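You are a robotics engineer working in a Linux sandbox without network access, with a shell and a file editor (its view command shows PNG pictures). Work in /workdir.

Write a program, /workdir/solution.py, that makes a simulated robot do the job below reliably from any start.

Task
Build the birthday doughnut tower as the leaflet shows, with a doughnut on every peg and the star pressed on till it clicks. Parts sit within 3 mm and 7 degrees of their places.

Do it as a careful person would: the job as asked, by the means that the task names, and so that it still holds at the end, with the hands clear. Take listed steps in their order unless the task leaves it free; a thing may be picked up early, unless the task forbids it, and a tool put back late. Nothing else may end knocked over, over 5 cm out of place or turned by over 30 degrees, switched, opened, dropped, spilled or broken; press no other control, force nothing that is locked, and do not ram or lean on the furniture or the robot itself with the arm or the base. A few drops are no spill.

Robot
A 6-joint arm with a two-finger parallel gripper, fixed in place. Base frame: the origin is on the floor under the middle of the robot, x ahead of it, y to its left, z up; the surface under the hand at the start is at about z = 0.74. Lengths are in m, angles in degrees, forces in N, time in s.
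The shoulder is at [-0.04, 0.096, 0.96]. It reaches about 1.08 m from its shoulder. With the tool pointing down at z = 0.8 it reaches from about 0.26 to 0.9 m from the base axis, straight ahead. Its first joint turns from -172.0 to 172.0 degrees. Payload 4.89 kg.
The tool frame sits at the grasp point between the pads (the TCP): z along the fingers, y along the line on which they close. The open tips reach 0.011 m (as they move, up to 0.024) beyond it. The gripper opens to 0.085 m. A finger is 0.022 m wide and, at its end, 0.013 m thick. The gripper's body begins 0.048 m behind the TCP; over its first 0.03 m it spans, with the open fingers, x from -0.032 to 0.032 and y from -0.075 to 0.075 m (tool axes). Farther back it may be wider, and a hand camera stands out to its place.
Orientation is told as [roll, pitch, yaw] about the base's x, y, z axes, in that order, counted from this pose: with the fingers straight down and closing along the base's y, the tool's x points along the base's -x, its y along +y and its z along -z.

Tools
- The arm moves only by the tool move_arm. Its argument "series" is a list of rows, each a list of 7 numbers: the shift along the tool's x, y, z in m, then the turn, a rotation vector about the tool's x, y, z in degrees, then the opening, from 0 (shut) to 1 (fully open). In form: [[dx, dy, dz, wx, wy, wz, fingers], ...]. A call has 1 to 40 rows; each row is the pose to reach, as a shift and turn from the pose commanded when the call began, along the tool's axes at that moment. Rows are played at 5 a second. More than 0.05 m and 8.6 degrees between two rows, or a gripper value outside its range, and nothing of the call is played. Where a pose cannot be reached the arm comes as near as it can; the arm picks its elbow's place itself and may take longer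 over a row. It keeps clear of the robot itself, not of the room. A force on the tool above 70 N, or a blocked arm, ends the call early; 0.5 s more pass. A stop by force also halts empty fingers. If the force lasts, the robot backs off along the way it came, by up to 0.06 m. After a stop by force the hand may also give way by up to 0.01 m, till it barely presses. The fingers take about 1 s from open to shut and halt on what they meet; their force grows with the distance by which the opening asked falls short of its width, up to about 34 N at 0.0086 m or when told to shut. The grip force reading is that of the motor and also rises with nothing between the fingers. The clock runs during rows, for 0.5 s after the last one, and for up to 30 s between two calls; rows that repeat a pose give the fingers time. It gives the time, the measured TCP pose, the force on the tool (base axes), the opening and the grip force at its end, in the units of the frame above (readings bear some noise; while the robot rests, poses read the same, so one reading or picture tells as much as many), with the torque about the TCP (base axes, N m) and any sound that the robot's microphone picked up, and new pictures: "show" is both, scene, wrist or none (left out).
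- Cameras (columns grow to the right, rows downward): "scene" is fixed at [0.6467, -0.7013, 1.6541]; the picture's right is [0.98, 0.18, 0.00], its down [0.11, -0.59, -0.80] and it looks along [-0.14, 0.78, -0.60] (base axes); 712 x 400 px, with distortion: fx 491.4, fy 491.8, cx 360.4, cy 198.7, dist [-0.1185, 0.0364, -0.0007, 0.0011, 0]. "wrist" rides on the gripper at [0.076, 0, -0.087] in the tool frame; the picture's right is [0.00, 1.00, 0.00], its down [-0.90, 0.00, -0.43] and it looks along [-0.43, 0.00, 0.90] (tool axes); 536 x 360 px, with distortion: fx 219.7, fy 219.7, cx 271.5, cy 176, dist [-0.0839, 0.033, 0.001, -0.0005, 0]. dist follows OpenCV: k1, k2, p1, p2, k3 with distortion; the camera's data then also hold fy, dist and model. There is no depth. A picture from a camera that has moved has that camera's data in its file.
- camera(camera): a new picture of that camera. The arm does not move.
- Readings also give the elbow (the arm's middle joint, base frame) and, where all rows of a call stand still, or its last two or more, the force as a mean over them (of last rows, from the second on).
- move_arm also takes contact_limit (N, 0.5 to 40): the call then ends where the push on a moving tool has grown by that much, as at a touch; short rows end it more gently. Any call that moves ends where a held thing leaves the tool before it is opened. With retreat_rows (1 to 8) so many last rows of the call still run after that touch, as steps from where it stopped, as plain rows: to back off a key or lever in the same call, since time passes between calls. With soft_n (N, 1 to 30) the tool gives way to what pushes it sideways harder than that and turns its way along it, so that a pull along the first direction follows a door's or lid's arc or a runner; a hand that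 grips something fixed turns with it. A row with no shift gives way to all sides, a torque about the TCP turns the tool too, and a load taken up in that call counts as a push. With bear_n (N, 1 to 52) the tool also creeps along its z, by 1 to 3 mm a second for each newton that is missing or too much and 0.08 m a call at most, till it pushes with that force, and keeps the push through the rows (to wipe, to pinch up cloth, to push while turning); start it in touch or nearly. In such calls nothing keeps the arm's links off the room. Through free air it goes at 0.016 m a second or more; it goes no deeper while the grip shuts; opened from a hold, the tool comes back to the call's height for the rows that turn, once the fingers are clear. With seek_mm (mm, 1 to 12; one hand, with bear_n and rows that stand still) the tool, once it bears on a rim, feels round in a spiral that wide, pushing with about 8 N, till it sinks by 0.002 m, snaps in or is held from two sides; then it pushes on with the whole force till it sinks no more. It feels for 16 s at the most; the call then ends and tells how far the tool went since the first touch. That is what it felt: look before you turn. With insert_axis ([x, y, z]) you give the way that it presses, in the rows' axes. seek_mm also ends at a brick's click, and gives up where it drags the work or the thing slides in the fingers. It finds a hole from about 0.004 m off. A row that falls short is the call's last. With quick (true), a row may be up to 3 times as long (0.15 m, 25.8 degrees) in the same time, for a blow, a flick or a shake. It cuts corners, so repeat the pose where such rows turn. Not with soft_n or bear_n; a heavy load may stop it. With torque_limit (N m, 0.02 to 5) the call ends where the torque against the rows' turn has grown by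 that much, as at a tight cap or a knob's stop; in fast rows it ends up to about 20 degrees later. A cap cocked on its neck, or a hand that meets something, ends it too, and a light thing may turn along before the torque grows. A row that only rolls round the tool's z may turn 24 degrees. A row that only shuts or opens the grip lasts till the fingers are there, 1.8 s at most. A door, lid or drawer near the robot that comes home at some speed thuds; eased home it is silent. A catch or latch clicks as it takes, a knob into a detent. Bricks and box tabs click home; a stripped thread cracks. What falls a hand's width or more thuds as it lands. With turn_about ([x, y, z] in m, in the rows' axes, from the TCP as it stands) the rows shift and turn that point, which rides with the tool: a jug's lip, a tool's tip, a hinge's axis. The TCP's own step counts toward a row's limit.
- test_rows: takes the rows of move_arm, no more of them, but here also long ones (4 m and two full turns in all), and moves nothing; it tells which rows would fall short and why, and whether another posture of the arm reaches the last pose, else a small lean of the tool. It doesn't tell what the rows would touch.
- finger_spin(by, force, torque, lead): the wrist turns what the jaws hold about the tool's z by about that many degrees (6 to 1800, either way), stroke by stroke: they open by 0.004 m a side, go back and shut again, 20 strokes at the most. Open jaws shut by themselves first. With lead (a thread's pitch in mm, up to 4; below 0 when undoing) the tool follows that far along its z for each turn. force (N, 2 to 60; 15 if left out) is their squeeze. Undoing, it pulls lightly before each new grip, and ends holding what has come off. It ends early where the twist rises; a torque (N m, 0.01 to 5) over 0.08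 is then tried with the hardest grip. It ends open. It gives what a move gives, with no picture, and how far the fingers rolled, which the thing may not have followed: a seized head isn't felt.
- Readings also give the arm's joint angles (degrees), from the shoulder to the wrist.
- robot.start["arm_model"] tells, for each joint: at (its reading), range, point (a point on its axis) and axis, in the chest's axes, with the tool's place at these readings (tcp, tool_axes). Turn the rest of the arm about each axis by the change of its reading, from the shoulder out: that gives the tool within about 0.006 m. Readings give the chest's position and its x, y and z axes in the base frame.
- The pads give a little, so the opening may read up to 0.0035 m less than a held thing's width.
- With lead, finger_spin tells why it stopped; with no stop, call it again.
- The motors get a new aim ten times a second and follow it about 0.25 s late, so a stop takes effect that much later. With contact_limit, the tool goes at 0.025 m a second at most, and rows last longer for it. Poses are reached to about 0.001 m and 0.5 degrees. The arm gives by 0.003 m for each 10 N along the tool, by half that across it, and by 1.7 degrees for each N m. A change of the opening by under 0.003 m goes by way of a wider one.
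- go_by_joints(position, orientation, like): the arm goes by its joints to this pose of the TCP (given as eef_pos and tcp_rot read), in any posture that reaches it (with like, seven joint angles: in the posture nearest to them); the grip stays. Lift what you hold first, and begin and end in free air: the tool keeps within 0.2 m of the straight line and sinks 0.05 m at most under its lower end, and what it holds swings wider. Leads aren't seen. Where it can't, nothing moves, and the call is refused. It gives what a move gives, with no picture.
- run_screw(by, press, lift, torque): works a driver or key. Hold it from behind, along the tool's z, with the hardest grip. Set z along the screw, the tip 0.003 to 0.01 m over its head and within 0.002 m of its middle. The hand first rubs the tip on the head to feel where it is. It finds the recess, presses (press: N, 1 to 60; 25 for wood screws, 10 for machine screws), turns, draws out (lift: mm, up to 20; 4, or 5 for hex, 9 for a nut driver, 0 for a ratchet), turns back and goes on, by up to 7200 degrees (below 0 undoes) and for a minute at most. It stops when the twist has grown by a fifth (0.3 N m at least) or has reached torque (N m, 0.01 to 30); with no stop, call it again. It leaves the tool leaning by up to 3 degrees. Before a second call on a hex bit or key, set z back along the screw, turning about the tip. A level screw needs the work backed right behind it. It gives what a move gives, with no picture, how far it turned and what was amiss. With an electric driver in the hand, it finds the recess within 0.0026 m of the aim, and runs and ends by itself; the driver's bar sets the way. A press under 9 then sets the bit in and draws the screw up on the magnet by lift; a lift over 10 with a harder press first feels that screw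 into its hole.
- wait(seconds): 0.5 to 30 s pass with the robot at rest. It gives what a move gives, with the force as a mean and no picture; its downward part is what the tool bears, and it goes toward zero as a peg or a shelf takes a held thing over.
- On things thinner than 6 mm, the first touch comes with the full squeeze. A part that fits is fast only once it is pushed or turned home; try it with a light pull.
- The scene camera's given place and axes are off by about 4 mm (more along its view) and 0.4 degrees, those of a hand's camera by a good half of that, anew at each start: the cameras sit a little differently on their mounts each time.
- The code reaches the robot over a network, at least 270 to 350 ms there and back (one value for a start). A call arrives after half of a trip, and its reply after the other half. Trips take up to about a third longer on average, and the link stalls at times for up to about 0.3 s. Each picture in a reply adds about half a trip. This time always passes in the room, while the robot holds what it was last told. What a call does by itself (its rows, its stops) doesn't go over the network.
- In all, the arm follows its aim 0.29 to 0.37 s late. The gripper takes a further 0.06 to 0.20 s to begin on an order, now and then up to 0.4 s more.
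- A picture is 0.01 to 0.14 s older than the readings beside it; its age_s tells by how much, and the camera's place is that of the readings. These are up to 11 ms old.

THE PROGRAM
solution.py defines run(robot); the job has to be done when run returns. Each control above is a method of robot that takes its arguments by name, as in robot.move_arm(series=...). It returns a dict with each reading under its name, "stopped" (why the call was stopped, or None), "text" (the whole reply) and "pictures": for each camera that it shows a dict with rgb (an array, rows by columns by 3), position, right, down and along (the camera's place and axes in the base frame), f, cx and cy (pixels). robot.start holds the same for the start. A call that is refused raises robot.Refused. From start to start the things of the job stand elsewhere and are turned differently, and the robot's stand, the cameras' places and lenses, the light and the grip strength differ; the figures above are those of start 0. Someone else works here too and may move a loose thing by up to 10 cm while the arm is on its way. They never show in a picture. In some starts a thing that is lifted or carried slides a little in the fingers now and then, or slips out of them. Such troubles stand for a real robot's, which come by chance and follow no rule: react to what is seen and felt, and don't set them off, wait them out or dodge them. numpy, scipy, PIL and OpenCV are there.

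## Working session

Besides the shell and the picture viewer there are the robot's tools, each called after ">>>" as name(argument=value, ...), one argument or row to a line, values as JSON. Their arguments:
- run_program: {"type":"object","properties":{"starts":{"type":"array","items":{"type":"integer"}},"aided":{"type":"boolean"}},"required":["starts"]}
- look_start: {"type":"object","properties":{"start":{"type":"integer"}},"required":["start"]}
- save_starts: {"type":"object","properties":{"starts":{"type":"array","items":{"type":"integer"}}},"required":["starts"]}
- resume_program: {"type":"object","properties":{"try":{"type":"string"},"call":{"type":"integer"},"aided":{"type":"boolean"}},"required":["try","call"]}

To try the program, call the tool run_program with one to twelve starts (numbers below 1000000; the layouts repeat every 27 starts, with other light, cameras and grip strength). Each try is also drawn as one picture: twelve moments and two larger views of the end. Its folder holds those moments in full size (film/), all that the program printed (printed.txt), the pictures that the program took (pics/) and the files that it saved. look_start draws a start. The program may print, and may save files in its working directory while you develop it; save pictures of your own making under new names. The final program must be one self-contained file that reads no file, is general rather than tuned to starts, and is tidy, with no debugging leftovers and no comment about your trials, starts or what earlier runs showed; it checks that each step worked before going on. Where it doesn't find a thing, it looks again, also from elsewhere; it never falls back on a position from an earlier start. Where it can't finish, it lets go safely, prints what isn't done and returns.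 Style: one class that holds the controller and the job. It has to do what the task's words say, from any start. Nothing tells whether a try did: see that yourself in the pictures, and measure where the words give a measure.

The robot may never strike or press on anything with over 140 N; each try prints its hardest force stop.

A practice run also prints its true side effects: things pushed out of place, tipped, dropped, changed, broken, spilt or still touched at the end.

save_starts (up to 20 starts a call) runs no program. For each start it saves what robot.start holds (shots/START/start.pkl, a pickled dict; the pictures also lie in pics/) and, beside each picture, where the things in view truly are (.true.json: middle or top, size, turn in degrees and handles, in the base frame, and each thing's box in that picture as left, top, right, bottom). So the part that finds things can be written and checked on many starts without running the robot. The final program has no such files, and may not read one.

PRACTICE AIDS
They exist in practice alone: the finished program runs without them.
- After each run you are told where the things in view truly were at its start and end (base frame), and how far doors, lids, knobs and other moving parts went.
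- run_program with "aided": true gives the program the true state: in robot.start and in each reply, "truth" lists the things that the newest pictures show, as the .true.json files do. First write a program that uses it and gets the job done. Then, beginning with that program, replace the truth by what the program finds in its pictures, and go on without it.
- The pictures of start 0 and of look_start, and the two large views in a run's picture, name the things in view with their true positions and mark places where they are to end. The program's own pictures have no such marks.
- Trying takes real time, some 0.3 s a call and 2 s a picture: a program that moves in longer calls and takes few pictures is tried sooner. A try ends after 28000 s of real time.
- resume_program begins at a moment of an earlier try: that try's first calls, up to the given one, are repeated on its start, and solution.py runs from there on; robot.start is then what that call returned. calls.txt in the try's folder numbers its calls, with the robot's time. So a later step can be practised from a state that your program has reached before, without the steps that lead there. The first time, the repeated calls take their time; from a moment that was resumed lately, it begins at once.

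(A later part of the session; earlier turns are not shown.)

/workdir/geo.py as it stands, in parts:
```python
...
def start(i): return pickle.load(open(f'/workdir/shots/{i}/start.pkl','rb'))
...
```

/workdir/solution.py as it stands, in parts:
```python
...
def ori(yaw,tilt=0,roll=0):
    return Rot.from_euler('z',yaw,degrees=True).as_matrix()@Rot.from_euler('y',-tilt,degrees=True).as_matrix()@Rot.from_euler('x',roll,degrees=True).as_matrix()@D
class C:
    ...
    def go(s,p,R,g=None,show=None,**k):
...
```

View /workdir/v/a.png

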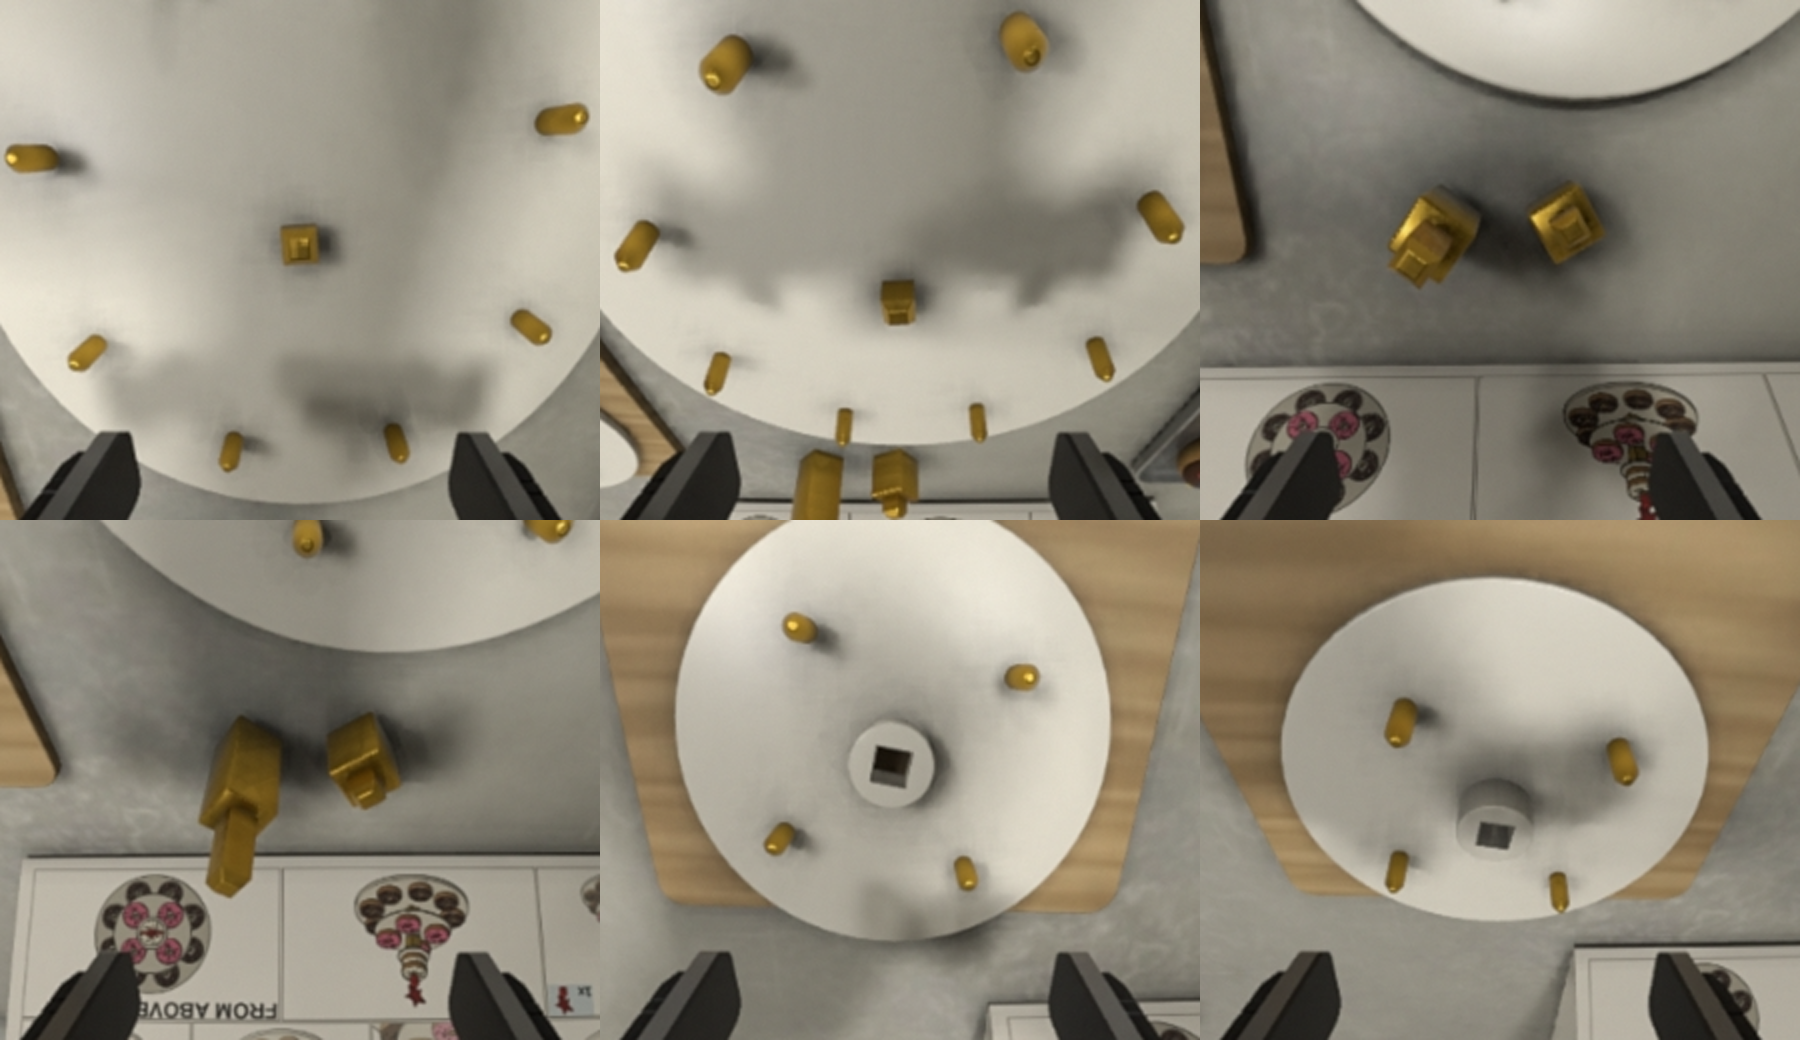

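View /workdir/v/b.png

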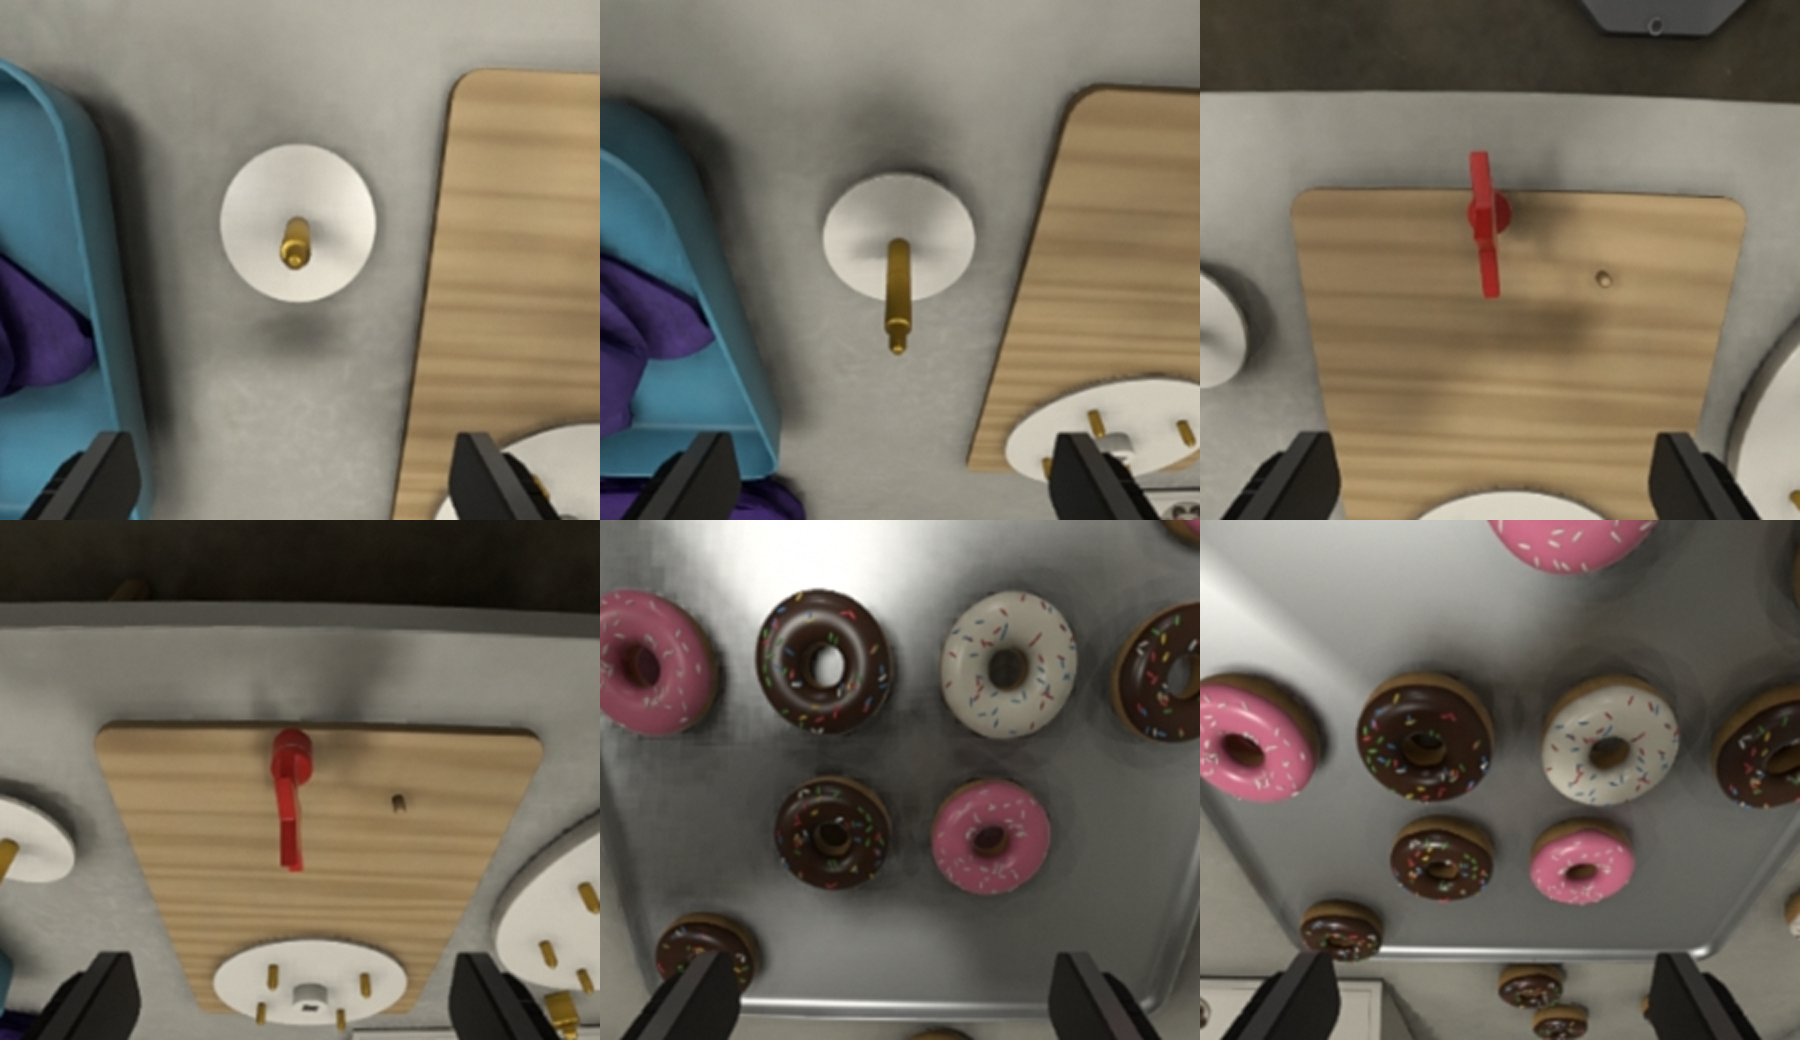

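```bash
cd /workdir; sed -n '1,/^def run/p' solution.py | head -n -1 > exp_head.py; sed -i "s/print(np.round(p,4),o\['text'\].replace('\\\\n',' | '))/print(np.round(p,4),o['t'],'err',np.round((np.array(o['eef_pos'])-p)*1000,1),o['tcp_rot'],'F',o['wrist_force'],o['width'],o['grip_force'],o['stopped'] or '',o.get('sound',''))/" exp_head.py; cat exp_head.py > solution.py; cat >> solution.py <<'E'
def run(robot):
    c=C(robot)
    def settle(n=3):
        for i in range(n):
            o=robot.wait(seconds=.5); print('   w',o['t'],np.round((np.array(o['eef_pos'])-c.p)*1000,1),o['tcp_rot'],o['wrist_force'])
    def look(t,yaw,tilt,dist,off):
        R=ori(yaw,tilt); a=np.radians(25.5-off)
        ax=R@np.array([-np.sin(a),0,np.cos(a)])
        p=np.array(t)-ax*dist-R@np.array([.076,0,-.087])
        c.go(p,R); settle(1 if len(c.log)>2 else 4)
        o=robot.camera(camera='wrist'); c.log.append(o)
        if len(c.log)==1: print(o.keys(),o['text'])
        print([ (t['name'],t['centre']) for t in o.get('truth',{}).get('things',[])][:30] if isinstance(o.get('truth'),dict) else [t['name'][:5] for t in o.get('truth',[])])
    c.go([.40,.40,1.0],ori(46))
    for y in (46,-44,-100,46,136,160):
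        look([.402,.399,.76],y,0,.25,15)
    c.go([.40,.40,1.0],ori(46))
    look([.402,.399,.76],46,45,.18,0)
    c.go([.42,.40,.95],ori(46,45))
    look([.545,.5,.79],46,45,.17,0)
    c.go([.5,.42,.95],ori(46,20))
    look([.667,.309,.76],46,45,.17,0)
    c.go([.62,.25,.95],ori(46,20))
    look([.667,.309,.76],-44,0,.17,10)
    look([.667,.309,.76],136,0,.17,10)
    c.go([.62,.1,.95],ori(46,0))
    look([.656,.058,.79],136,0,.17,10)
    look([.656,.058,.79],46,30,.17,0)
    look([.656,.058,.78],46,55,.16,0)
    c.go([.6,.0,.95],ori(46,30))
    c.go([.5,.12,.95],ori(46,0))
    look([.509,.133,.79],136,15,.18,0)
    look([.509,.133,.79],-20,15,.18,0)
    c.go([.47,.12,.95],ori(0,0))
    look([.509,.133,.785],0,55,.16,0)
    c.go([.45,.12,.95],ori(20,30))
    c.go([.25,.55,.95],ori(46,0))
    look([.247,.549,.755],46,0,.15,20)
    look([.247,.549,.755],46,50,.16,0)
    c.go([.25,.55,.95],ori(46,0))
    for g in (0,.3,.7,1):
        c.go(c.p,c.R,g=g); c.go(c.p,c.R,g=g,show='both')
    pickle.dump(c.log,open('log.pkl','wb'))
E
```

```text
(no output)
```

>>> run_program(
  starts=[0],
  aided=true,
)

```text
start 0: the program ran to its end; ended at 143 s after 86 calls; force stops 1, the hardest at 70 N; side effects: none; picture: runs/004_start0/film.png
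truly, at the start (base frame, m): round tower base middle [0.402, 0.399, 0.758], turned 50.0 degrees; long pillar middle [0.563, 0.484, 0.783], turned -82.0 degrees; middle plate middle [0.667, 0.309, 0.762], turned -145.0 degrees; short pillar middle [0.524, 0.519, 0.761], turned 168.0 degrees; top plate middle [0.656, 0.058, 0.779], turned -118.0 degrees; chocolate doughnut middle [-0.013, 0.821, 0.751], turned 104.0 degrees; chocolate doughnut middle [0.194, 0.602, 0.755], turned 93.0 degrees; chocolate doughnut middle [0.356, 0.893, 0.751], turned 59.0 degrees; chocolate doughnut middle [0.351, 0.654, 0.755], turned -150.0 degrees; chocolate doughnut middle [0.32, 0.808, 0.751], turned -118.0 degrees; chocolate doughnut middle [0.258, 0.934, 0.751], turned -56.0 degrees; chocolate doughnut middle [0.09, 0.706, 0.755], turned -13.0 degrees; chocolate doughnut middle [0.247, 0.654, 0.755], turned -55.0 degrees; pink doughnut middle [0.037, 0.654, 0.755], turned 135.0 degrees; pink doughnut middle [0.247, 0.549, 0.755], turned 146.0 degrees; pink doughnut middle [0.194, 0.706, 0.755], turned -108.0 degrees
truly, at the end (base frame, m): round tower base middle [0.402, 0.399, 0.758], turned 50.0 degrees; long pillar middle [0.563, 0.484, 0.783], turned -82.0 degrees; middle plate middle [0.654, 0.369, 0.762], turned 150.0 degrees; short pillar middle [0.524, 0.519, 0.761], turned 168.0 degrees; top plate middle [0.656, 0.058, 0.779], turned -118.0 degrees; chocolate doughnut middle [-0.013, 0.821, 0.751], turned 104.0 degrees; chocolate doughnut middle [0.356, 0.893, 0.751], turned 59.0 degrees; chocolate doughnut middle [0.351, 0.654, 0.755], turned -150.0 degrees; chocolate doughnut middle [0.32, 0.808, 0.751], turned -118.0 degrees; chocolate doughnut middle [0.258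, 0.934, 0.751], turned -56.0 degrees; chocolate doughnut middle [0.09, 0.706, 0.755], turned -13.0 degrees; pink doughnut middle [0.037, 0.654, 0.755], turned 135.0 degrees; pink doughnut middle [0.194, 0.706, 0.755], turned -108.0 degrees; pink doughnut middle [0.096, 0.573, 0.755], turned -60.0 degrees; white doughnut middle [0.105, 0.864, 0.751], turned -158.0 degrees; white doughnut middle [0.142, 0.654, 0.755], turned 40.0 degrees
3 0.1402 0.8625] 105.4 err [276.   91.6 -79. ] [-7.2, -4.5, -169.9] F [1.4, -0.1, 1.0] 0.0854 0.0  
   w 106.8 [275.9  91.6 -79.1] [-7.2, -4.5, -169.9] [0.4, 0.0, -0.1]
['round', 'long ', 'middl', 'short', 'top p', 'choco', 'choco', 'choco', 'choco', 'choco', 'choco', 'choco', 'choco', 'pink ', 'pink ', 'pink ']
[0.47 0.12 0.95] 109.2 err [288.4 124.8 -77.4] [-3.6, 12.4, -151.6] F [-0.2, 0.3, -0.7] 0.0854 0.1  
[0.4661 0.133  0.8238] 111.8 err [318.6 120.1 -56.3] [-3.9, -35.0, -148.4] F [0.4, 0.2, 0.9] 0.0854 0.0  
   w 113.1 [318.6 120.3 -56.7] [-3.9, -35.0, -148.4] [0.4, 0.5, -0.4]
['round', 'long ', 'middl', 'short', 'top p', 'choco', 'choco', 'choco', 'choco', 'choco', 'choco', 'choco', 'choco', 'pink ', 'pink ', 'pink ']
[0.45 0.12 0.95] 115.7 err [306.7 124.7 -58.5] [3.7, -10.0, -132.6] F [-0.2, 0.7, -0.2] 0.0854 0.0  
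[0.25 0.55 0.95] 118.4 err [ 761.1 -502.5  -29.9] [8.5, 8.6, -113.4] F [-0.3, 0.4, -0.2] 0.0854 0.0  
[0.2898 0.5933 0.8173] 120.4 err [ 725.7 -586.6  -34.9] [8.5, 8.5, -113.5] F [0.0, 0.4, 1.1] 0.0854 0.0  
   w 121.7 [ 725.7 -586.4  -35.1] [8.5, 8.5, -113.4] [0.4, 0.4, 0.6]
['round', 'long ', 'middl', 'short', 'top p', 'choco', 'choco', 'choco', 'choco', 'choco', 'choco', 'choco', 'choco', 'pink ', 'pink ', 'pink ']
[0.2196 0.5207 0.7974] 123.7 err [ 799.6 -501.1  -16.1] [8.5, 2.0, -114.4] F [0.7, 0.2, 0.3] 0.0854 0.1  
   w 125.0 [ 799.6 -500.8  -16.1] [8.5, 2.0, -114.4] [-0.1, 0.5, 0.3]
['round', 'long ', 'middl', 'short', 'top p', 'choco', 'choco', 'choco', 'choco', 'choco', 'choco', 'choco', 'choco', 'pink ', 'pink ', 'pink ']
[0.25 0.55 0.95] 128.1 err [ 697.4 -658.  -107.2] [13.7, 50.9, -103.8] F [0.4, -1.1, 0.7] 0.0854 0.0  
[0.25 0.55 0.95] 130.7 err [ 697.4 -657.8 -107.2] [13.7, 50.9, -103.8] F [0.1, -0.4, 0.0] 0.0 26.8  
[0.25 0.55 0.95] 132.1 err [ 697.4 -657.8 -107.2] [13.7, 50.9, -103.8] F [0.1, -0.1, 0.0] 0.0 27.1  
[0.25 0.55 0.95] 134.2 err [ 697.4 -657.8 -107.2] [13.7, 50.9, -103.8] F [0.7, -0.1, 0.0] 0.026 0.0  
[0.25 0.55 0.95] 135.5 err [ 697.4 -657.8 -107.2] [13.7, 50.9, -103.8] F [0.0, 0.5, 0.4] 0.026 0.0  
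[0.25 0.55 0.95] 137.8 err [ 697.4 -657.8 -107.2] [13.7, 50.9, -103.8] F [0.1, -0.4, 0.2] 0.06 0.1  
[0.25 0.55 0.95] 139.2 err [ 697.4 -657.8 -107.2] [13.7, 50.9, -103.8] F [-0.5, -0.6, -0.4] 0.06 0.0  
[0.25 0.55 0.95] 141.3 err [ 697.4 -657.8 -107.2] [13.7, 50.9, -103.8] F [-0.1, -0.7, 0.1] 0.0847 0.1  
[0.25 0.55 0.95] 142.7 err [ 697.4 -657.8 -107.2] [13.7, 50.9, -103.8] F [-0.5, -0.4, 0.0] 0.0847 0.0
```

```bash
cd /workdir; cut -c1-260 runs/*/printed.txt | tail -n +47 | head -70
```

```text
[0.4 0.4 1. ] 2.2 err [ 0.4 -1.3 -0.2] [0.1, 0.0, 46.0] F [-0.9, -0.1, -0.2] 0.0852 0.0  
[0.4231 0.4209 0.9188] 3.8 err [ 2.1 -1.1  1.5] [0.1, 0.1, 46.0] F [0.7, 0.5, 0.2] 0.0852 0.0  
   w 5.1 [ 2.2 -1.1  1.7] [0.1, 0.0, 46.0] [0.1, -0.9, 1.0]
   w 6.5 [ 2.2 -1.1  1.7] [0.1, 0.0, 46.0] [-0.3, -0.4, -0.5]
   w 7.8 [ 2.2 -1.1  1.7] [0.1, 0.0, 46.0] [-0.8, -0.3, 0.6]
   w 9.1 [ 2.2 -1.1  1.7] [0.1, 0.0, 46.0] [0.1, -1.1, -0.6]
dict_keys(['stopped', 'text', 'taken', 'truth', 'pictures']) taken
['round', 'long ', 'middl', 'short', 'top p', 'choco', 'choco', 'choco', 'choco', 'choco', 'choco', 'choco', 'choco', 'pink ', 'pink ', 'pink ']
[0.4239 0.3779 0.9188] 13.1 err [-0.4 -0.8 -0.2] [0.3, 0.0, -43.8] F [-0.3, -0.9, -0.1] 0.0852 0.0  
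   w 14.4 [-0.4 -0.7 -0.2] [0.2, 0.0, -43.8] [0.1, 0.0, 0.3]
   w 15.8 [-0.4 -0.7 -0.2] [0.3, 0.0, -43.8] [0.4, -0.5, 0.2]
   w 17.1 [-0.4 -0.7 -0.2] [0.3, 0.0, -43.8] [-0.6, -0.4, 0.5]
   w 18.4 [-0.4 -0.7 -0.2] [0.3, 0.0, -43.8] [0.5, -0.5, -0.4]
['round', 'long ', 'middl', 'short', 'top p', 'choco', 'choco', 'choco', 'choco', 'choco', 'choco', 'choco', 'choco', 'pink ', 'pink ', 'pink ']
[0.3967 0.369  0.9188] 21.7 err [-1.1  0.2 -0. ] [0.1, 0.1, -99.9] F [-0.3, 0.5, 0.6] 0.0852 0.0  
   w 23.0 [-1.   0.2 -0. ] [0.1, 0.1, -99.9] [-0.3, 0.0, 0.1]
   w 24.3 [-1.   0.2 -0. ] [0.1, 0.1, -99.9] [0.0, -0.3, 0.1]
   w 25.6 [-1.   0.2 -0. ] [0.1, 0.1, -99.9] [-0.2, -0.6, -0.3]
   w 26.9 [-1.   0.2 -0. ] [0.1, 0.1, -99.9] [0.4, 0.6, 0.5]
['round', 'long ', 'middl', 'short', 'top p', 'choco', 'choco', 'choco', 'choco', 'choco', 'choco', 'choco', 'choco', 'pink ', 'pink ', 'pink ']
[0.4231 0.4209 0.9188] 32.4 err [-0.3  0.4  0.3] [-0.1, 0.2, 46.2] F [0.3, -0.3, -0.7] 0.0852 0.1  
   w 33.7 [-0.3  0.4  0.3] [-0.1, 0.2, 46.1] [-0.1, 0.2, -0.7]
['round', 'long ', 'middl', 'short', 'top p', 'choco', 'choco', 'choco', 'choco', 'choco', 'choco', 'choco', 'choco', 'pink ', 'pink ', 'pink ']
[0.3801 0.4201 0.9188] 37.8 err [0.3 0.4 0.2] [-0.2, 0.1, 135.9] F [-0.4, 0.4, 0.0] 0.0852 0.1  
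   w 39.1 [0.4 0.4 0.3] [-0.2, 0.1, 135.9] [0.1, 0.8, 0.1]
['round', 'long ', 'middl', 'short', 'top p', 'choco', 'choco', 'choco', 'choco', 'choco', 'choco', 'choco', 'choco', 'pink ', 'pink ', 'pink ']
[0.3734 0.4094 0.9188] 41.4 err [-0.8 -0.   0.3] [-0.2, 0.0, 159.8] F [0.6, -0.3, 0.0] 0.0852 0.1  
   w 42.7 [-0.8  0.1  0.2] [-0.2, 0.0, 159.7] [-0.4, 0.1, 0.5]
['round', 'long ', 'middl', 'short', 'top p', 'choco', 'choco', 'choco', 'choco', 'choco', 'choco', 'choco', 'choco', 'pink ', 'pink ', 'pink ']
[0.4 0.4 1. ] 47.3 err [-0.9  1.3 -0.2] [0.0, -0.3, 46.0] F [0.0, 0.3, -0.3] 0.0852 0.1  
[0.3642 0.3599 0.8123] 49.7 err [ 0.1  0.5 -1.2] [-0.4, -45.0, 46.0] F [1.1, -1.4, 0.3] 0.0852 0.0  
   w 51.0 [ 0.   0.5 -1.4] [-0.4, -45.0, 46.0] [0.2, 0.5, -0.4]
['round', 'long ', 'middl', 'short', 'top p', 'choco', 'choco', 'choco', 'choco', 'choco', 'choco', 'choco', 'choco', 'pink ', 'pink ', 'pink ']
[0.42 0.4  0.95] 53.5 err [-0.2 -1.   0.7] [-0.3, -45.0, 46.0] F [0.2, 0.4, 0.9] 0.0852 0.0  
[0.5137 0.4676 0.839 ] 55.5 err [ 1.6 -0.1  0.2] [-0.4, -45.0, 46.0] F [-0.1, 0.0, 0.1] 0.0852 0.0  
   w 56.8 [ 1.6 -0.2  0.2] [-0.4, -45.0, 46.0] [0.5, 0.1, -0.2]
['round', 'long ', 'middl', 'short', 'top p', 'choco', 'choco', 'choco', 'choco', 'choco', 'choco', 'choco', 'choco', 'pink ', 'pink ', 'pink ']
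[0.5  0.42 0.95] 59.2 err [-0.5  0.6  1. ] [0.0, -20.2, 45.8] F [-0.5, -0.6, 0.1] 0.0852 0.0  
[0.6357 0.2766 0.809 ] 61.6 err [-0.6 -0.   0.3] [-0.1, -44.9, 46.1] F [0.2, -0.5, -0.7] 0.0852 0.0  
   w 62.9 [-0.7  0.2  0.3] [-0.2, -44.9, 46.1] [0.3, 0.5, -0.1]
['round', 'long ', 'middl', 'short', 'top p', 'choco', 'choco', 'choco', 'choco', 'choco', 'choco', 'choco', 'choco', 'pink ', 'pink ', 'pink ']
[0.62 0.25 0.95] 65.4 err [-1.5 -0.1 -0.5] [-0.1, -19.9, 46.0] F [-0.7, 0.4, 0.0] 0.0852 0.1  
[0.689  0.2878 0.8368] 68.9 err [ 1.1  0.4 -1. ] [0.0, 0.2, -44.1] F [-0.1, -0.7, 0.5] 0.0852 0.1  
   w 70.2 [ 1.2  0.4 -0.8] [0.1, 0.2, -44.1] [0.6, -0.1, -0.2]
['round', 'long ', 'middl', 'short', 'top p', 'choco', 'choco', 'choco', 'choco', 'choco', 'choco', 'choco', 'choco', 'pink ', 'pink ', 'pink ']
[0.645  0.3302 0.8368] 74.9 err [ 16.2 -16.3   0.2] [-0.4, 0.3, -159.2] F [0.1, -0.5, -0.1] 0.0852 0.1  
   w 76.2 [ 16.2 -16.3   0.2] [-0.4, 0.3, -159.2] [-1.0, -0.2, 0.1]
['round', 'long ', 'middl', 'short', 'top p', 'choco', 'choco', 'choco', 'choco', 'choco', 'choco', 'choco', 'choco', 'pink ', 'pink ', 'pink ']
[0.62 0.1  0.95] 77.8 err [  43.7  211.  -112. ] [-0.4, 0.3, -159.7] F [0.1, 0.9, -0.4] 0.0852 0.0  
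[0.634  0.0792 0.8668] 81.4 err [  26.   258.4 -101.4] [0.0, 0.0, -70.2] F [-0.3, -1.0, 22.6] 0.0854 1.4  
   w 82.8 [  26.   258.4 -101.4] [0.0, 0.0, -70.2] [-0.4, -1.0, 22.7]
['round', 'long ', 'middl', 'short', 'top p', 'choco', 'choco', 'choco', 'choco', 'choco', 'choco', 'choco', 'choco', 'pink ', 'pink ', 'pink ']
[0.6346 0.0359 0.8489] 86.7 err [ 47.7 342.6 -80.1] [-3.7, -26.9, -150.9] F [-0.9, 1.4, 7.1] 0.0852 0.1 stopped in row 13: the force on the tool passed its limit at 70 N (the readings are from after the stop); the commanded pose is now the measured one 
   w 88.0 [ 47.7 343.2 -80.3] [-3.3, -27.2, -151.5] [-2.0, 1.2, 7.4]
['round', 'long ', 'middl', 'short', 'top p', 'choco', 'choco', 'choco', 'choco', 'choco', 'choco', 'choco', 'choco', 'pink ', 'pink ', 'pink ']
[0.6262 0.0271 0.8188] 90.1 err [ 64.4 355.4 -49.7] [-2.6, -41.8, -151.1] F [0.4, 0.2, 50.8] 0.0853 0.1  
   w 91.4 [ 64.4 355.4 -49.7] [-2.6, -41.8, -151.1] [1.3, 0.7, 51.3]
['round', 'long ', 'middl', 'short', 'top p', 'choco', 'choco', 'choco', 'choco', 'choco', 'choco', 'choco', 'choco', 'pink ', 'pink ', 'pink ']
[0.6  0.   0.95] 94.0 err [101.3 381.1 -66.6] [-3.7, -17.9, -152.2] F [-0.2, -0.2, 0.1] 0.0854 0.1  
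[0.5  0.12 0.95] 96.1 err [255.5 113.8 -78.2] [-3.4, 11.9, -153.7] F [1.0, -0.5, -0.8] 0.0854 0.0  
[0.5241 0.1184 0.8625] 99.7 err [223.  138.6 -79.4] [12.2, -11.4, -66.4] F [0.1, 0.9, -1.1] 0.0854 0.0  
   w 101.0 [223.1 138.5 -79.3] [12.2, -11.4, -66.5] [-0.9, 0.0, -0.5]
['round', 'long ', 'middl', 'short', 'top p', 'choco', 'choco', 'choco', 'choco', 'choco', 'choco', 'choco', 'choco', 'pink ', 'pink ', 'pink ']
[0.4893 0.1402 0.8625] 105.4 err [276.   91.6 -79. ] [-7.2, -4.5, -169.9] F [1.4, -0.1, 1.0] 0.0854 0.0  
   w 106.8 [275.9  91.6 -79.1] [-7.2, -4.5, -169.9] [0.4, 0.0, -0.1]
['round', 'long ', 'middl', 'short', 'top p', 'choco', 'choco', 'choco', 'choco', 'choco', 'choco', 'choco', 'choco', 'pink ', 'pink ', 'pink ']
[0.47 0.12 0.95] 109.2 err [288.4 124.8 -77.4] [-3.6, 12.4, -151.6] F [-0.2, 0.3, -0.7] 0.0854 0.1  
[0.4661 0.133  0.8238] 111.8 err [318.6 120.1 -56.3] [-3.9, -35.0, -148.4] F [0.4, 0.2, 0.9] 0.0854 0.0  
   w 113.1 [318.6 120.3 -56.7] [-3.9, -35.0, -148.4] [0.4, 0.5, -0.4]
['round', 'long ', 'middl', 'short', 'top p', 'choco', 'choco', 'choco', 'choco', 'choco', 'choco', 'choco', 'choco', 'pink ', 'pink ', 'pink ']
```

```bash
cd /workdir; python3 -c "
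from geo import *
for i in range(0,27,3):
    m=start(i)['arm_model'];P=np.array(m['point']);print(i,P[0],P[5,2]-m['tcp'][2],m['range'])
L=pickle.load(open('runs/004_start0/log.pkl','rb'))
print(len(L)); print(L[0]['truth'] if not isinstance(L[0]['truth'],list) else L[0]['truth'][:2])
ims=[cv2.cvtColor(o['pictures']['wrist']['rgb'],cv2.COLOR_RGB2BGR) for o in L]
t=[cv2.resize(i[90:250,170:370],None,fx=3,fy=3,interpolation=cv2.INTER_CUBIC) for i in ims[6:9]]
cv2.imwrite('v/a.png',np.vstack([np.hstack(t),np.hstack([cv2.resize(i,(600,403)) for i in ims[-4:-1]])]))
"
```

```text
0 [0.06 0.   0.  ] 0.24209999999999998 [[-170.0, 170.0], [-95.0, 112.0], [0.0, 0.0], [2.0, 164.0], [-66.0, 273.0], [-170.0, 170.0], [-175.0, 175.0]]
3 [0.06 0.   0.  ] 0.24209999999999998 [[-170.0, 170.0], [-95.0, 112.0], [0.0, 0.0], [2.0, 164.0], [-66.0, 273.0], [-170.0, 170.0], [-175.0, 175.0]]
6 [0.06 0.   0.  ] 0.242 [[-170.0, 170.0], [-95.0, 112.0], [0.0, 0.0], [2.0, 164.0], [-66.0, 273.0], [-170.0, 170.0], [-175.0, 175.0]]
9 [0.06 0.   0.  ] 0.24209999999999998 [[-170.0, 170.0], [-95.0, 112.0], [0.0, 0.0], [2.0, 164.0], [-66.0, 273.0], [-170.0, 170.0], [-175.0, 175.0]]
12 [0.06 0.   0.  ] 0.24209999999999998 [[-170.0, 170.0], [-95.0, 112.0], [0.0, 0.0], [2.0, 164.0], [-66.0, 273.0], [-170.0, 170.0], [-175.0, 175.0]]
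15 [0.06 0.   0.  ] 0.2421 [[-170.0, 170.0], [-95.0, 112.0], [0.0, 0.0], [2.0, 164.0], [-66.0, 273.0], [-170.0, 170.0], [-175.0, 175.0]]
18 [0.06 0.   0.  ] 0.242 [[-170.0, 170.0], [-95.0, 112.0], [0.0, 0.0], [2.0, 164.0], [-66.0, 273.0], [-170.0, 170.0], [-175.0, 175.0]]
21 [0.06 0.   0.  ] 0.24200000000000002 [[-170.0, 170.0], [-95.0, 112.0], [0.0, 0.0], [2.0, 164.0], [-66.0, 273.0], [-170.0, 170.0], [-175.0, 175.0]]
24 [0.06 0.   0.  ] 0.24210000000000004 [[-170.0, 170.0], [-95.0, 112.0], [0.0, 0.0], [2.0, 164.0], [-66.0, 273.0], [-170.0, 170.0], [-175.0, 175.0]]
23
[{'name': 'round tower base', 'centre': [0.402, 0.399, 0.758], 'size': [0.248, 0.248, 0.036], 'yaw': 50.0, 'tilt': 0, 'foot_top_z': [0.74, 0.776]}, {'name': 'long pillar', 'centre': [0.563, 0.484, 0.783], 'size': [0.024, 0.024, 0.087], 'yaw': -82.0, 'tilt': 0, 'foot_top_z': [0.74, 0.827]}]
```

View /workdir/v/a.png

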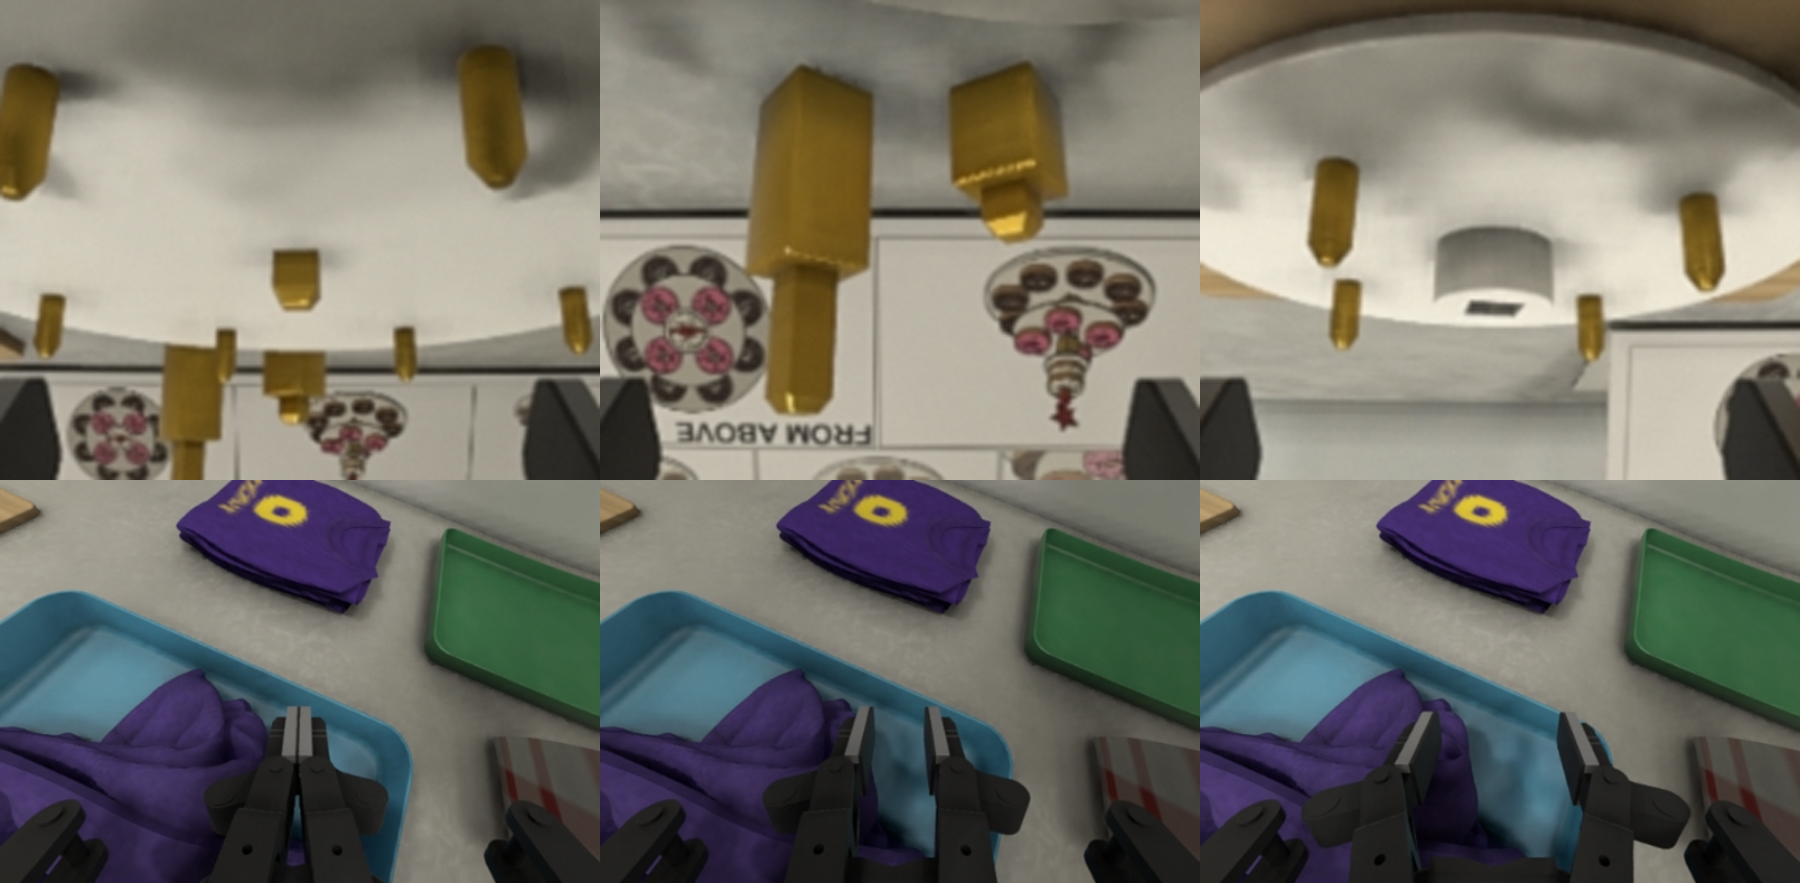

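```bash
cd /workdir; cat > exp_head.py <<'E'
import numpy as np, pickle
from scipy.spatial.transform import Rotation as Rot
D=np.diag([-1.,1,-1])
def wrap(a,p=360): return (a+p/2)%p-p/2
def rz(a): return Rot.from_euler('z',a,degrees=True).as_matrix()
def ori(yaw,tilt=0,roll=0):
    return rz(yaw)@Rot.from_euler('y',-tilt,degrees=True).as_matrix()@Rot.from_euler('x',roll,degrees=True).as_matrix()@D
def swing(R):
    z=-R[:,2]; ax=np.cross([0,0,1.],z); n=np.linalg.norm(ax)
    v=ax/n*np.arctan2(n,z[2]) if n>1e-9 else np.zeros(3)
    T=Rot.from_rotvec(v).as_matrix().T@R@D
    return v,np.degrees(np.arctan2(T[1,0],T[0,0]))
def az(p): return np.degrees(np.arctan2(p[1],p[0]-.06)-np.arcsin(.134/np.hypot(p[1],p[0]-.06)))
class C:
    def __init__(s,robot):
        s.r=robot; s.g=1.; s.log=[]; s.take(robot.start)
    def take(s,o):
        s.last=o; s.p=np.array(o['eef_pos']); s.R=Rot.from_euler('xyz',o['tcp_rot'],degrees=True).as_matrix()@D
    def go(s,p,R=None,g=None,show=None,step=.045,hold=1,**k):
        p=np.array(p,float); R=s.R if R is None else R
        g=s.g if g is None else g
        v0,y0=swing(s.R); v1,y1=swing(R)
        y0=az(s.p)+wrap(y0-az(s.p)); y1=az(p)+wrap(y1-az(p))
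        if abs(y1-y0)>150:
            s.go((s.p+p)/2,Rot.from_rotvec((v0+v1)/2).as_matrix()@rz((y0+y1)/2)@D,g)
            return s.go(p,R,g,show,step,hold,**k)
        n=int(max(1,np.ceil(np.linalg.norm(p-s.p)/step),np.ceil((abs(y1-y0)+np.degrees(np.linalg.norm(v1-v0)))/8)))
        rows=[]
        for i in range(1,n+1):
            u=i/n; Ri=Rot.from_rotvec(v0+(v1-v0)*u).as_matrix()@rz(y0+(y1-y0)*u)@D
            rows.append([*map(float,s.R.T@(p-s.p)*u),*map(float,Rot.from_matrix(s.R.T@Ri).as_rotvec(degrees=True)),float(g)])
        rows+=[rows[-1]]*hold
        if show:k['show']=show
        o=s.r.move_arm(series=rows,**k); s.g=g; s.take(o)
        extra={a:b for a,b in o.items() if a not in ('stopped','text','t','eef_pos','tcp_rot','wrist_force','ft_torque','width','grip_force','joint angles','elbow',"joints allow a turn about the tool's z of",'chest position','chest axes','pictures','truth')}
        print(np.round(p,4),o['t'],'err',np.round((s.p-p)*1000,1),np.round(Rot.from_matrix(s.R@R.T).as_rotvec(degrees=True),1),'F',o['wrist_force'],o['width'],o['grip_force'],o['stopped'] or '',extra or '')
        if show: s.log.append(o)
        return o
    def fine(s,p,R,n=4):
        for i in range(n):
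            if i and np.linalg.norm(s.p-p)<.0003: break
            s.go(p,R)
    def grip(s,w,show=None):
        o=s.r.move_arm(series=[[0,0,0,0,0,0,w/.085]]*2,**({'show':show} if show else {})); s.g=w/.085; s.take(o)
        print('grip',w,o['t'],o['width'],o['grip_force'],o['wrist_force'],o['eef_pos'])
        if show: s.log.append(o)
    def look(s,t,yaw,tilt,dist,off=0):
        R=ori(yaw,tilt); a=np.radians(25.5-off)
        ax=R@np.array([-np.sin(a),0,np.cos(a)])
        return s.go(np.array(t)-ax*dist-R@np.array([.076,0,-.087]),R,show='wrist',hold=2)
E
cat exp_head.py > solution.py; cat >> solution.py <<'E'
def run(robot):
    c=C(robot)
    c.go([.62,.1,.97],ori(46,0))
    for d in ([.0005,0,0],[.0005,0,0],[-.0005,0,0],[-.001,0,0],[0,.0005,0],[0,-.0005,0],[0,-.001,0],[0,0,.0005],[0,0,-.0005],[0,0,-.001]):
        c.go(c.p+d)
    c.look([.656,.058,.79],136,0,.17,10)
    c.look([.656,.058,.79],46,30,.17,0)
    c.look([.656,.058,.78],46,55,.16,0)
    c.go([.6,.0,.95],ori(46,30))
    c.go([.5,.12,.95],ori(46,0))
    c.look([.509,.133,.79],136,15,.18,0)
    c.look([.509,.133,.79],-44,15,.18,0)
    c.go([.47,.12,.95],ori(0,0))
    c.look([.509,.133,.785],-10,55,.16,0)
    c.go([.45,.12,.95],ori(20,30))
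    c.go([.25,.55,.95],ori(46,0))
    c.look([.247,.549,.755],46,0,.15,20)
    c.look([.096,.573,.755],46,60,.16,0)
    c.go([.2,.5,.95],ori(46,0))
    # top plate
    c.go([.656,.058,.92],ori(46),g=.4)
    c.fine([.656,.058,.84],ori(46))
    c.go([.656,.058,.805],ori(46),contact_limit=6)
    c.grip(0,show='wrist')
    c.go([.656,.058,1.0],ori(46),show='wrist')
    c.go([.66,-.25,1.1],ori(-90,45))
    c.go([.64,-.40,1.25],ori(-90,90))
    c.go([.62,-.46,1.40],ori(-90,120),show='scene')
    c.go([.63,-.52,1.45],ori(-90,125),show='scene')
    c.go([.64,-.40,1.25],ori(-90,90))
    c.go([.66,-.25,1.1],ori(-90,45))
    c.go([.656,.058,1.0],ori(46),show='wrist')
    c.fine([.656,.058,.82],ori(46))
    c.go([.656,.058,.795],ori(46),contact_limit=4)
    c.grip(.03)
    c.go([.656,.058,.95],ori(46))
    pickle.dump(c.log,open('log.pkl','wb'))
E
```

```text
(no output)
```

>>> run_program(
  starts=[0],
  aided=true,
)

```text
start 0: the program ran to its end; ended at 116 s after 48 calls; force stops 0; side effects: none; picture: runs/005_start0/film.png
truly, at the start (base frame, m): round tower base middle [0.402, 0.399, 0.758], turned 50.0 degrees; long pillar middle [0.563, 0.484, 0.783], turned -82.0 degrees; middle plate middle [0.667, 0.309, 0.762], turned -145.0 degrees; short pillar middle [0.524, 0.519, 0.761], turned 168.0 degrees; top plate middle [0.656, 0.058, 0.779], turned -118.0 degrees; chocolate doughnut middle [-0.013, 0.821, 0.751], turned 104.0 degrees; chocolate doughnut middle [0.194, 0.602, 0.755], turned 93.0 degrees; chocolate doughnut middle [0.356, 0.893, 0.751], turned 59.0 degrees; chocolate doughnut middle [0.351, 0.654, 0.755], turned -150.0 degrees; chocolate doughnut middle [0.32, 0.808, 0.751], turned -118.0 degrees; chocolate doughnut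 middle [0.258, 0.934, 0.751], turned -56.0 degrees; chocolate doughnut middle [0.09, 0.706, 0.755], turned -13.0 degrees; chocolate doughnut middle [0.247, 0.654, 0.755], turned -55.0 degrees; pink doughnut middle [0.037, 0.654, 0.755], turned 135.0 degrees; pink doughnut middle [0.247, 0.549, 0.755], turned 146.0 degrees; pink doughnut middle [0.194, 0.706, 0.755], turned -108.0 degrees
truly, at the end (base frame, m): round tower base middle [0.402, 0.399, 0.758], turned 50.0 degrees; long pillar middle [0.563, 0.484, 0.783], turned -82.0 degrees; middle plate middle [0.667, 0.309, 0.762], turned -145.0 degrees; short pillar middle [0.524, 0.519, 0.761], turned 168.0 degrees; top plate middle [0.656, 0.058, 0.779], turned -118.0 degrees; chocolate doughnut middle [0.194, 0.602, 0.755], turned 93.0 degrees; chocolate doughnut middle [0.356, 0.893, 0.751], turned 59.0 degrees; chocolate doughnut middle [0.32, 0.808, 0.751], turned -118.0 degrees; chocolate doughnut middle [0.258, 0.934, 0.751], turned -56.0 degrees; pink doughnut middle [0.037, 0.654, 0.755], turned 135.0 degrees; pink doughnut middle [0.247, 0.549, 0.755], turned 146.0 degrees; pink doughnut middle [0.096, 0.573, 0.755], turned -60.0 degrees; white doughnut middle [0.142, 0.654, 0.755], turned 40.0 degrees; star topper middle [0.506, 0.127, 0.785], turned -129.0 degrees; narrow board middle [0.605, 0.244, 0.749], turned -45.0 degrees; purple t-shirt middle [0.882, -0.07, 0.77]
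 ] F [-0.3, 0.1, 0.3] 0.0852 0.1  {'mean force': [-0.21, -0.72, 1.47]}
[0.2  0.5  0.95] 65.0 err [-0.2 -0.7  0.2] [-0.1 -0.1  0.2] F [0.2, -1.2, 0.7] 0.0852 0.0  
[0.656 0.058 0.92 ] 69.2 err [1.3 2.  1.2] [0.1 0.1 0.2] F [0.1, 0.7, -0.5] 0.034 0.0  
[0.656 0.058 0.84 ] 70.8 err [-0.1 -0.4 -0.1] [ 0.   0.  -0.3] F [-0.2, 0.6, 0.4] 0.034 0.1  
[0.656 0.058 0.84 ] 72.1 err [ 0.6 -0.1 -0.9] [0.  0.  0.2] F [-0.4, 0.4, 0.3] 0.034 0.1  
[0.656 0.058 0.84 ] 73.5 err [-0.7  0.6  0.3] [ 0.   0.  -0.3] F [0.1, -0.6, -0.4] 0.034 0.1  
[0.656 0.058 0.84 ] 74.9 err [ 0.5 -0.5  0.2] [0.  0.  0.2] F [-0.3, 0.0, 0.1] 0.034 0.0  
[0.656 0.058 0.805] 77.5 err [-0.6  0.5  3. ] [ 0.1 -0.1  0.2] F [-0.5, -0.1, 0.2] 0.034 0.0  
grip 0 79.4 0.0103 33.8 [-0.7, 0.3, -0.6] [0.6554, 0.0586, 0.808]
[0.656 0.058 1.   ] 81.8 err [ 0.1 -1.1 -1.6] [0.1 0.1 0.2] F [-0.2, -0.2, 0.0] 0.0103 33.6  
[ 0.66 -0.25  1.1 ] 87.7 err [-1.   1.  -0.3] [-0.1 -0.   0.3] F [0.3, 0.0, -0.6] 0.0103 33.4  
[ 0.64 -0.4   1.25] 90.1 err [-0.4 -0.3 -0.6] [-0.2 -0.4 -0.3] F [-0.1, 0.9, -1.0] 0.0103 33.7  
[ 0.62 -0.46  1.4 ] 92.1 err [ 0.7 -0.4  1.2] [0.  0.3 0. ] F [0.1, -0.2, 0.1] 0.0103 33.7  
[ 0.63 -0.52  1.45] 93.8 err [-1.3  0.3 -0.6] [ 0.3 -0.2 -0. ] F [1.0, -0.8, -0.6] 0.0103 33.9  
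[ 0.64 -0.4   1.25] 96.4 err [-1.   1.3 -1.4] [-0.2 -0.1  0.2] F [-0.7, -0.5, 0.2] 0.0103 33.9  
[ 0.66 -0.25  1.1 ] 98.7 err [-1.2 -1.7  1.4] [-0.   0.3 -0.1] F [1.0, 0.9, -0.5] 0.0103 33.9  
[0.656 0.058 1.   ] 104.5 err [ 2.6  0.  -0.4] [ 0.  -0.1  0.1] F [0.4, 0.5, -0.1] 0.0103 33.7  
[0.656 0.058 0.82 ] 106.6 err [-0.5  1.  -0.1] [ 0.  -0.1  0.1] F [-0.9, 0.7, 0.3] 0.0103 34.4  
[0.656 0.058 0.82 ] 108.0 err [ 1.  -0.4 -0.4] [-0.1  0.3 -0.2] F [-0.6, 0.5, -0.3] 0.0103 33.9  
[0.656 0.058 0.82 ] 109.4 err [ 0.1 -1.   0.8] [ 0.  -0.3 -0.2] F [-0.9, 0.0, -0.9] 0.0103 33.6  
[0.656 0.058 0.82 ] 110.7 err [-0.3  0.3  0.3] [-0.1  0.3  0.3] F [-0.3, -0.5, -0.7] 0.0103 34.6  
[0.656 0.058 0.795] 112.5 err [ 0.2  0.2 13. ] [0.  0.  0.2] F [0.7, 0.1, 0.4] 0.0103 34.3 stopped in row 1: the force on the tool changed by as much as was asked; the commanded pose now lies on the row's line, as far along as the tool got {'stopped in row 1': "the force on the tool changed by as much as was asked; the commanded pose now lies on the row's line, as far along as the tool got"}
grip 0.03 114.3 0.0299 0.2 [0.0, -0.3, 1.0] [0.656, 0.0582, 0.8081]
[0.656 0.058 0.95 ] 116.3 err [-0.5  0.1 -0.9] [ 0.  -0.3 -0.3] F [0.4, 0.3, 0.0] 0.0299 0.0
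```

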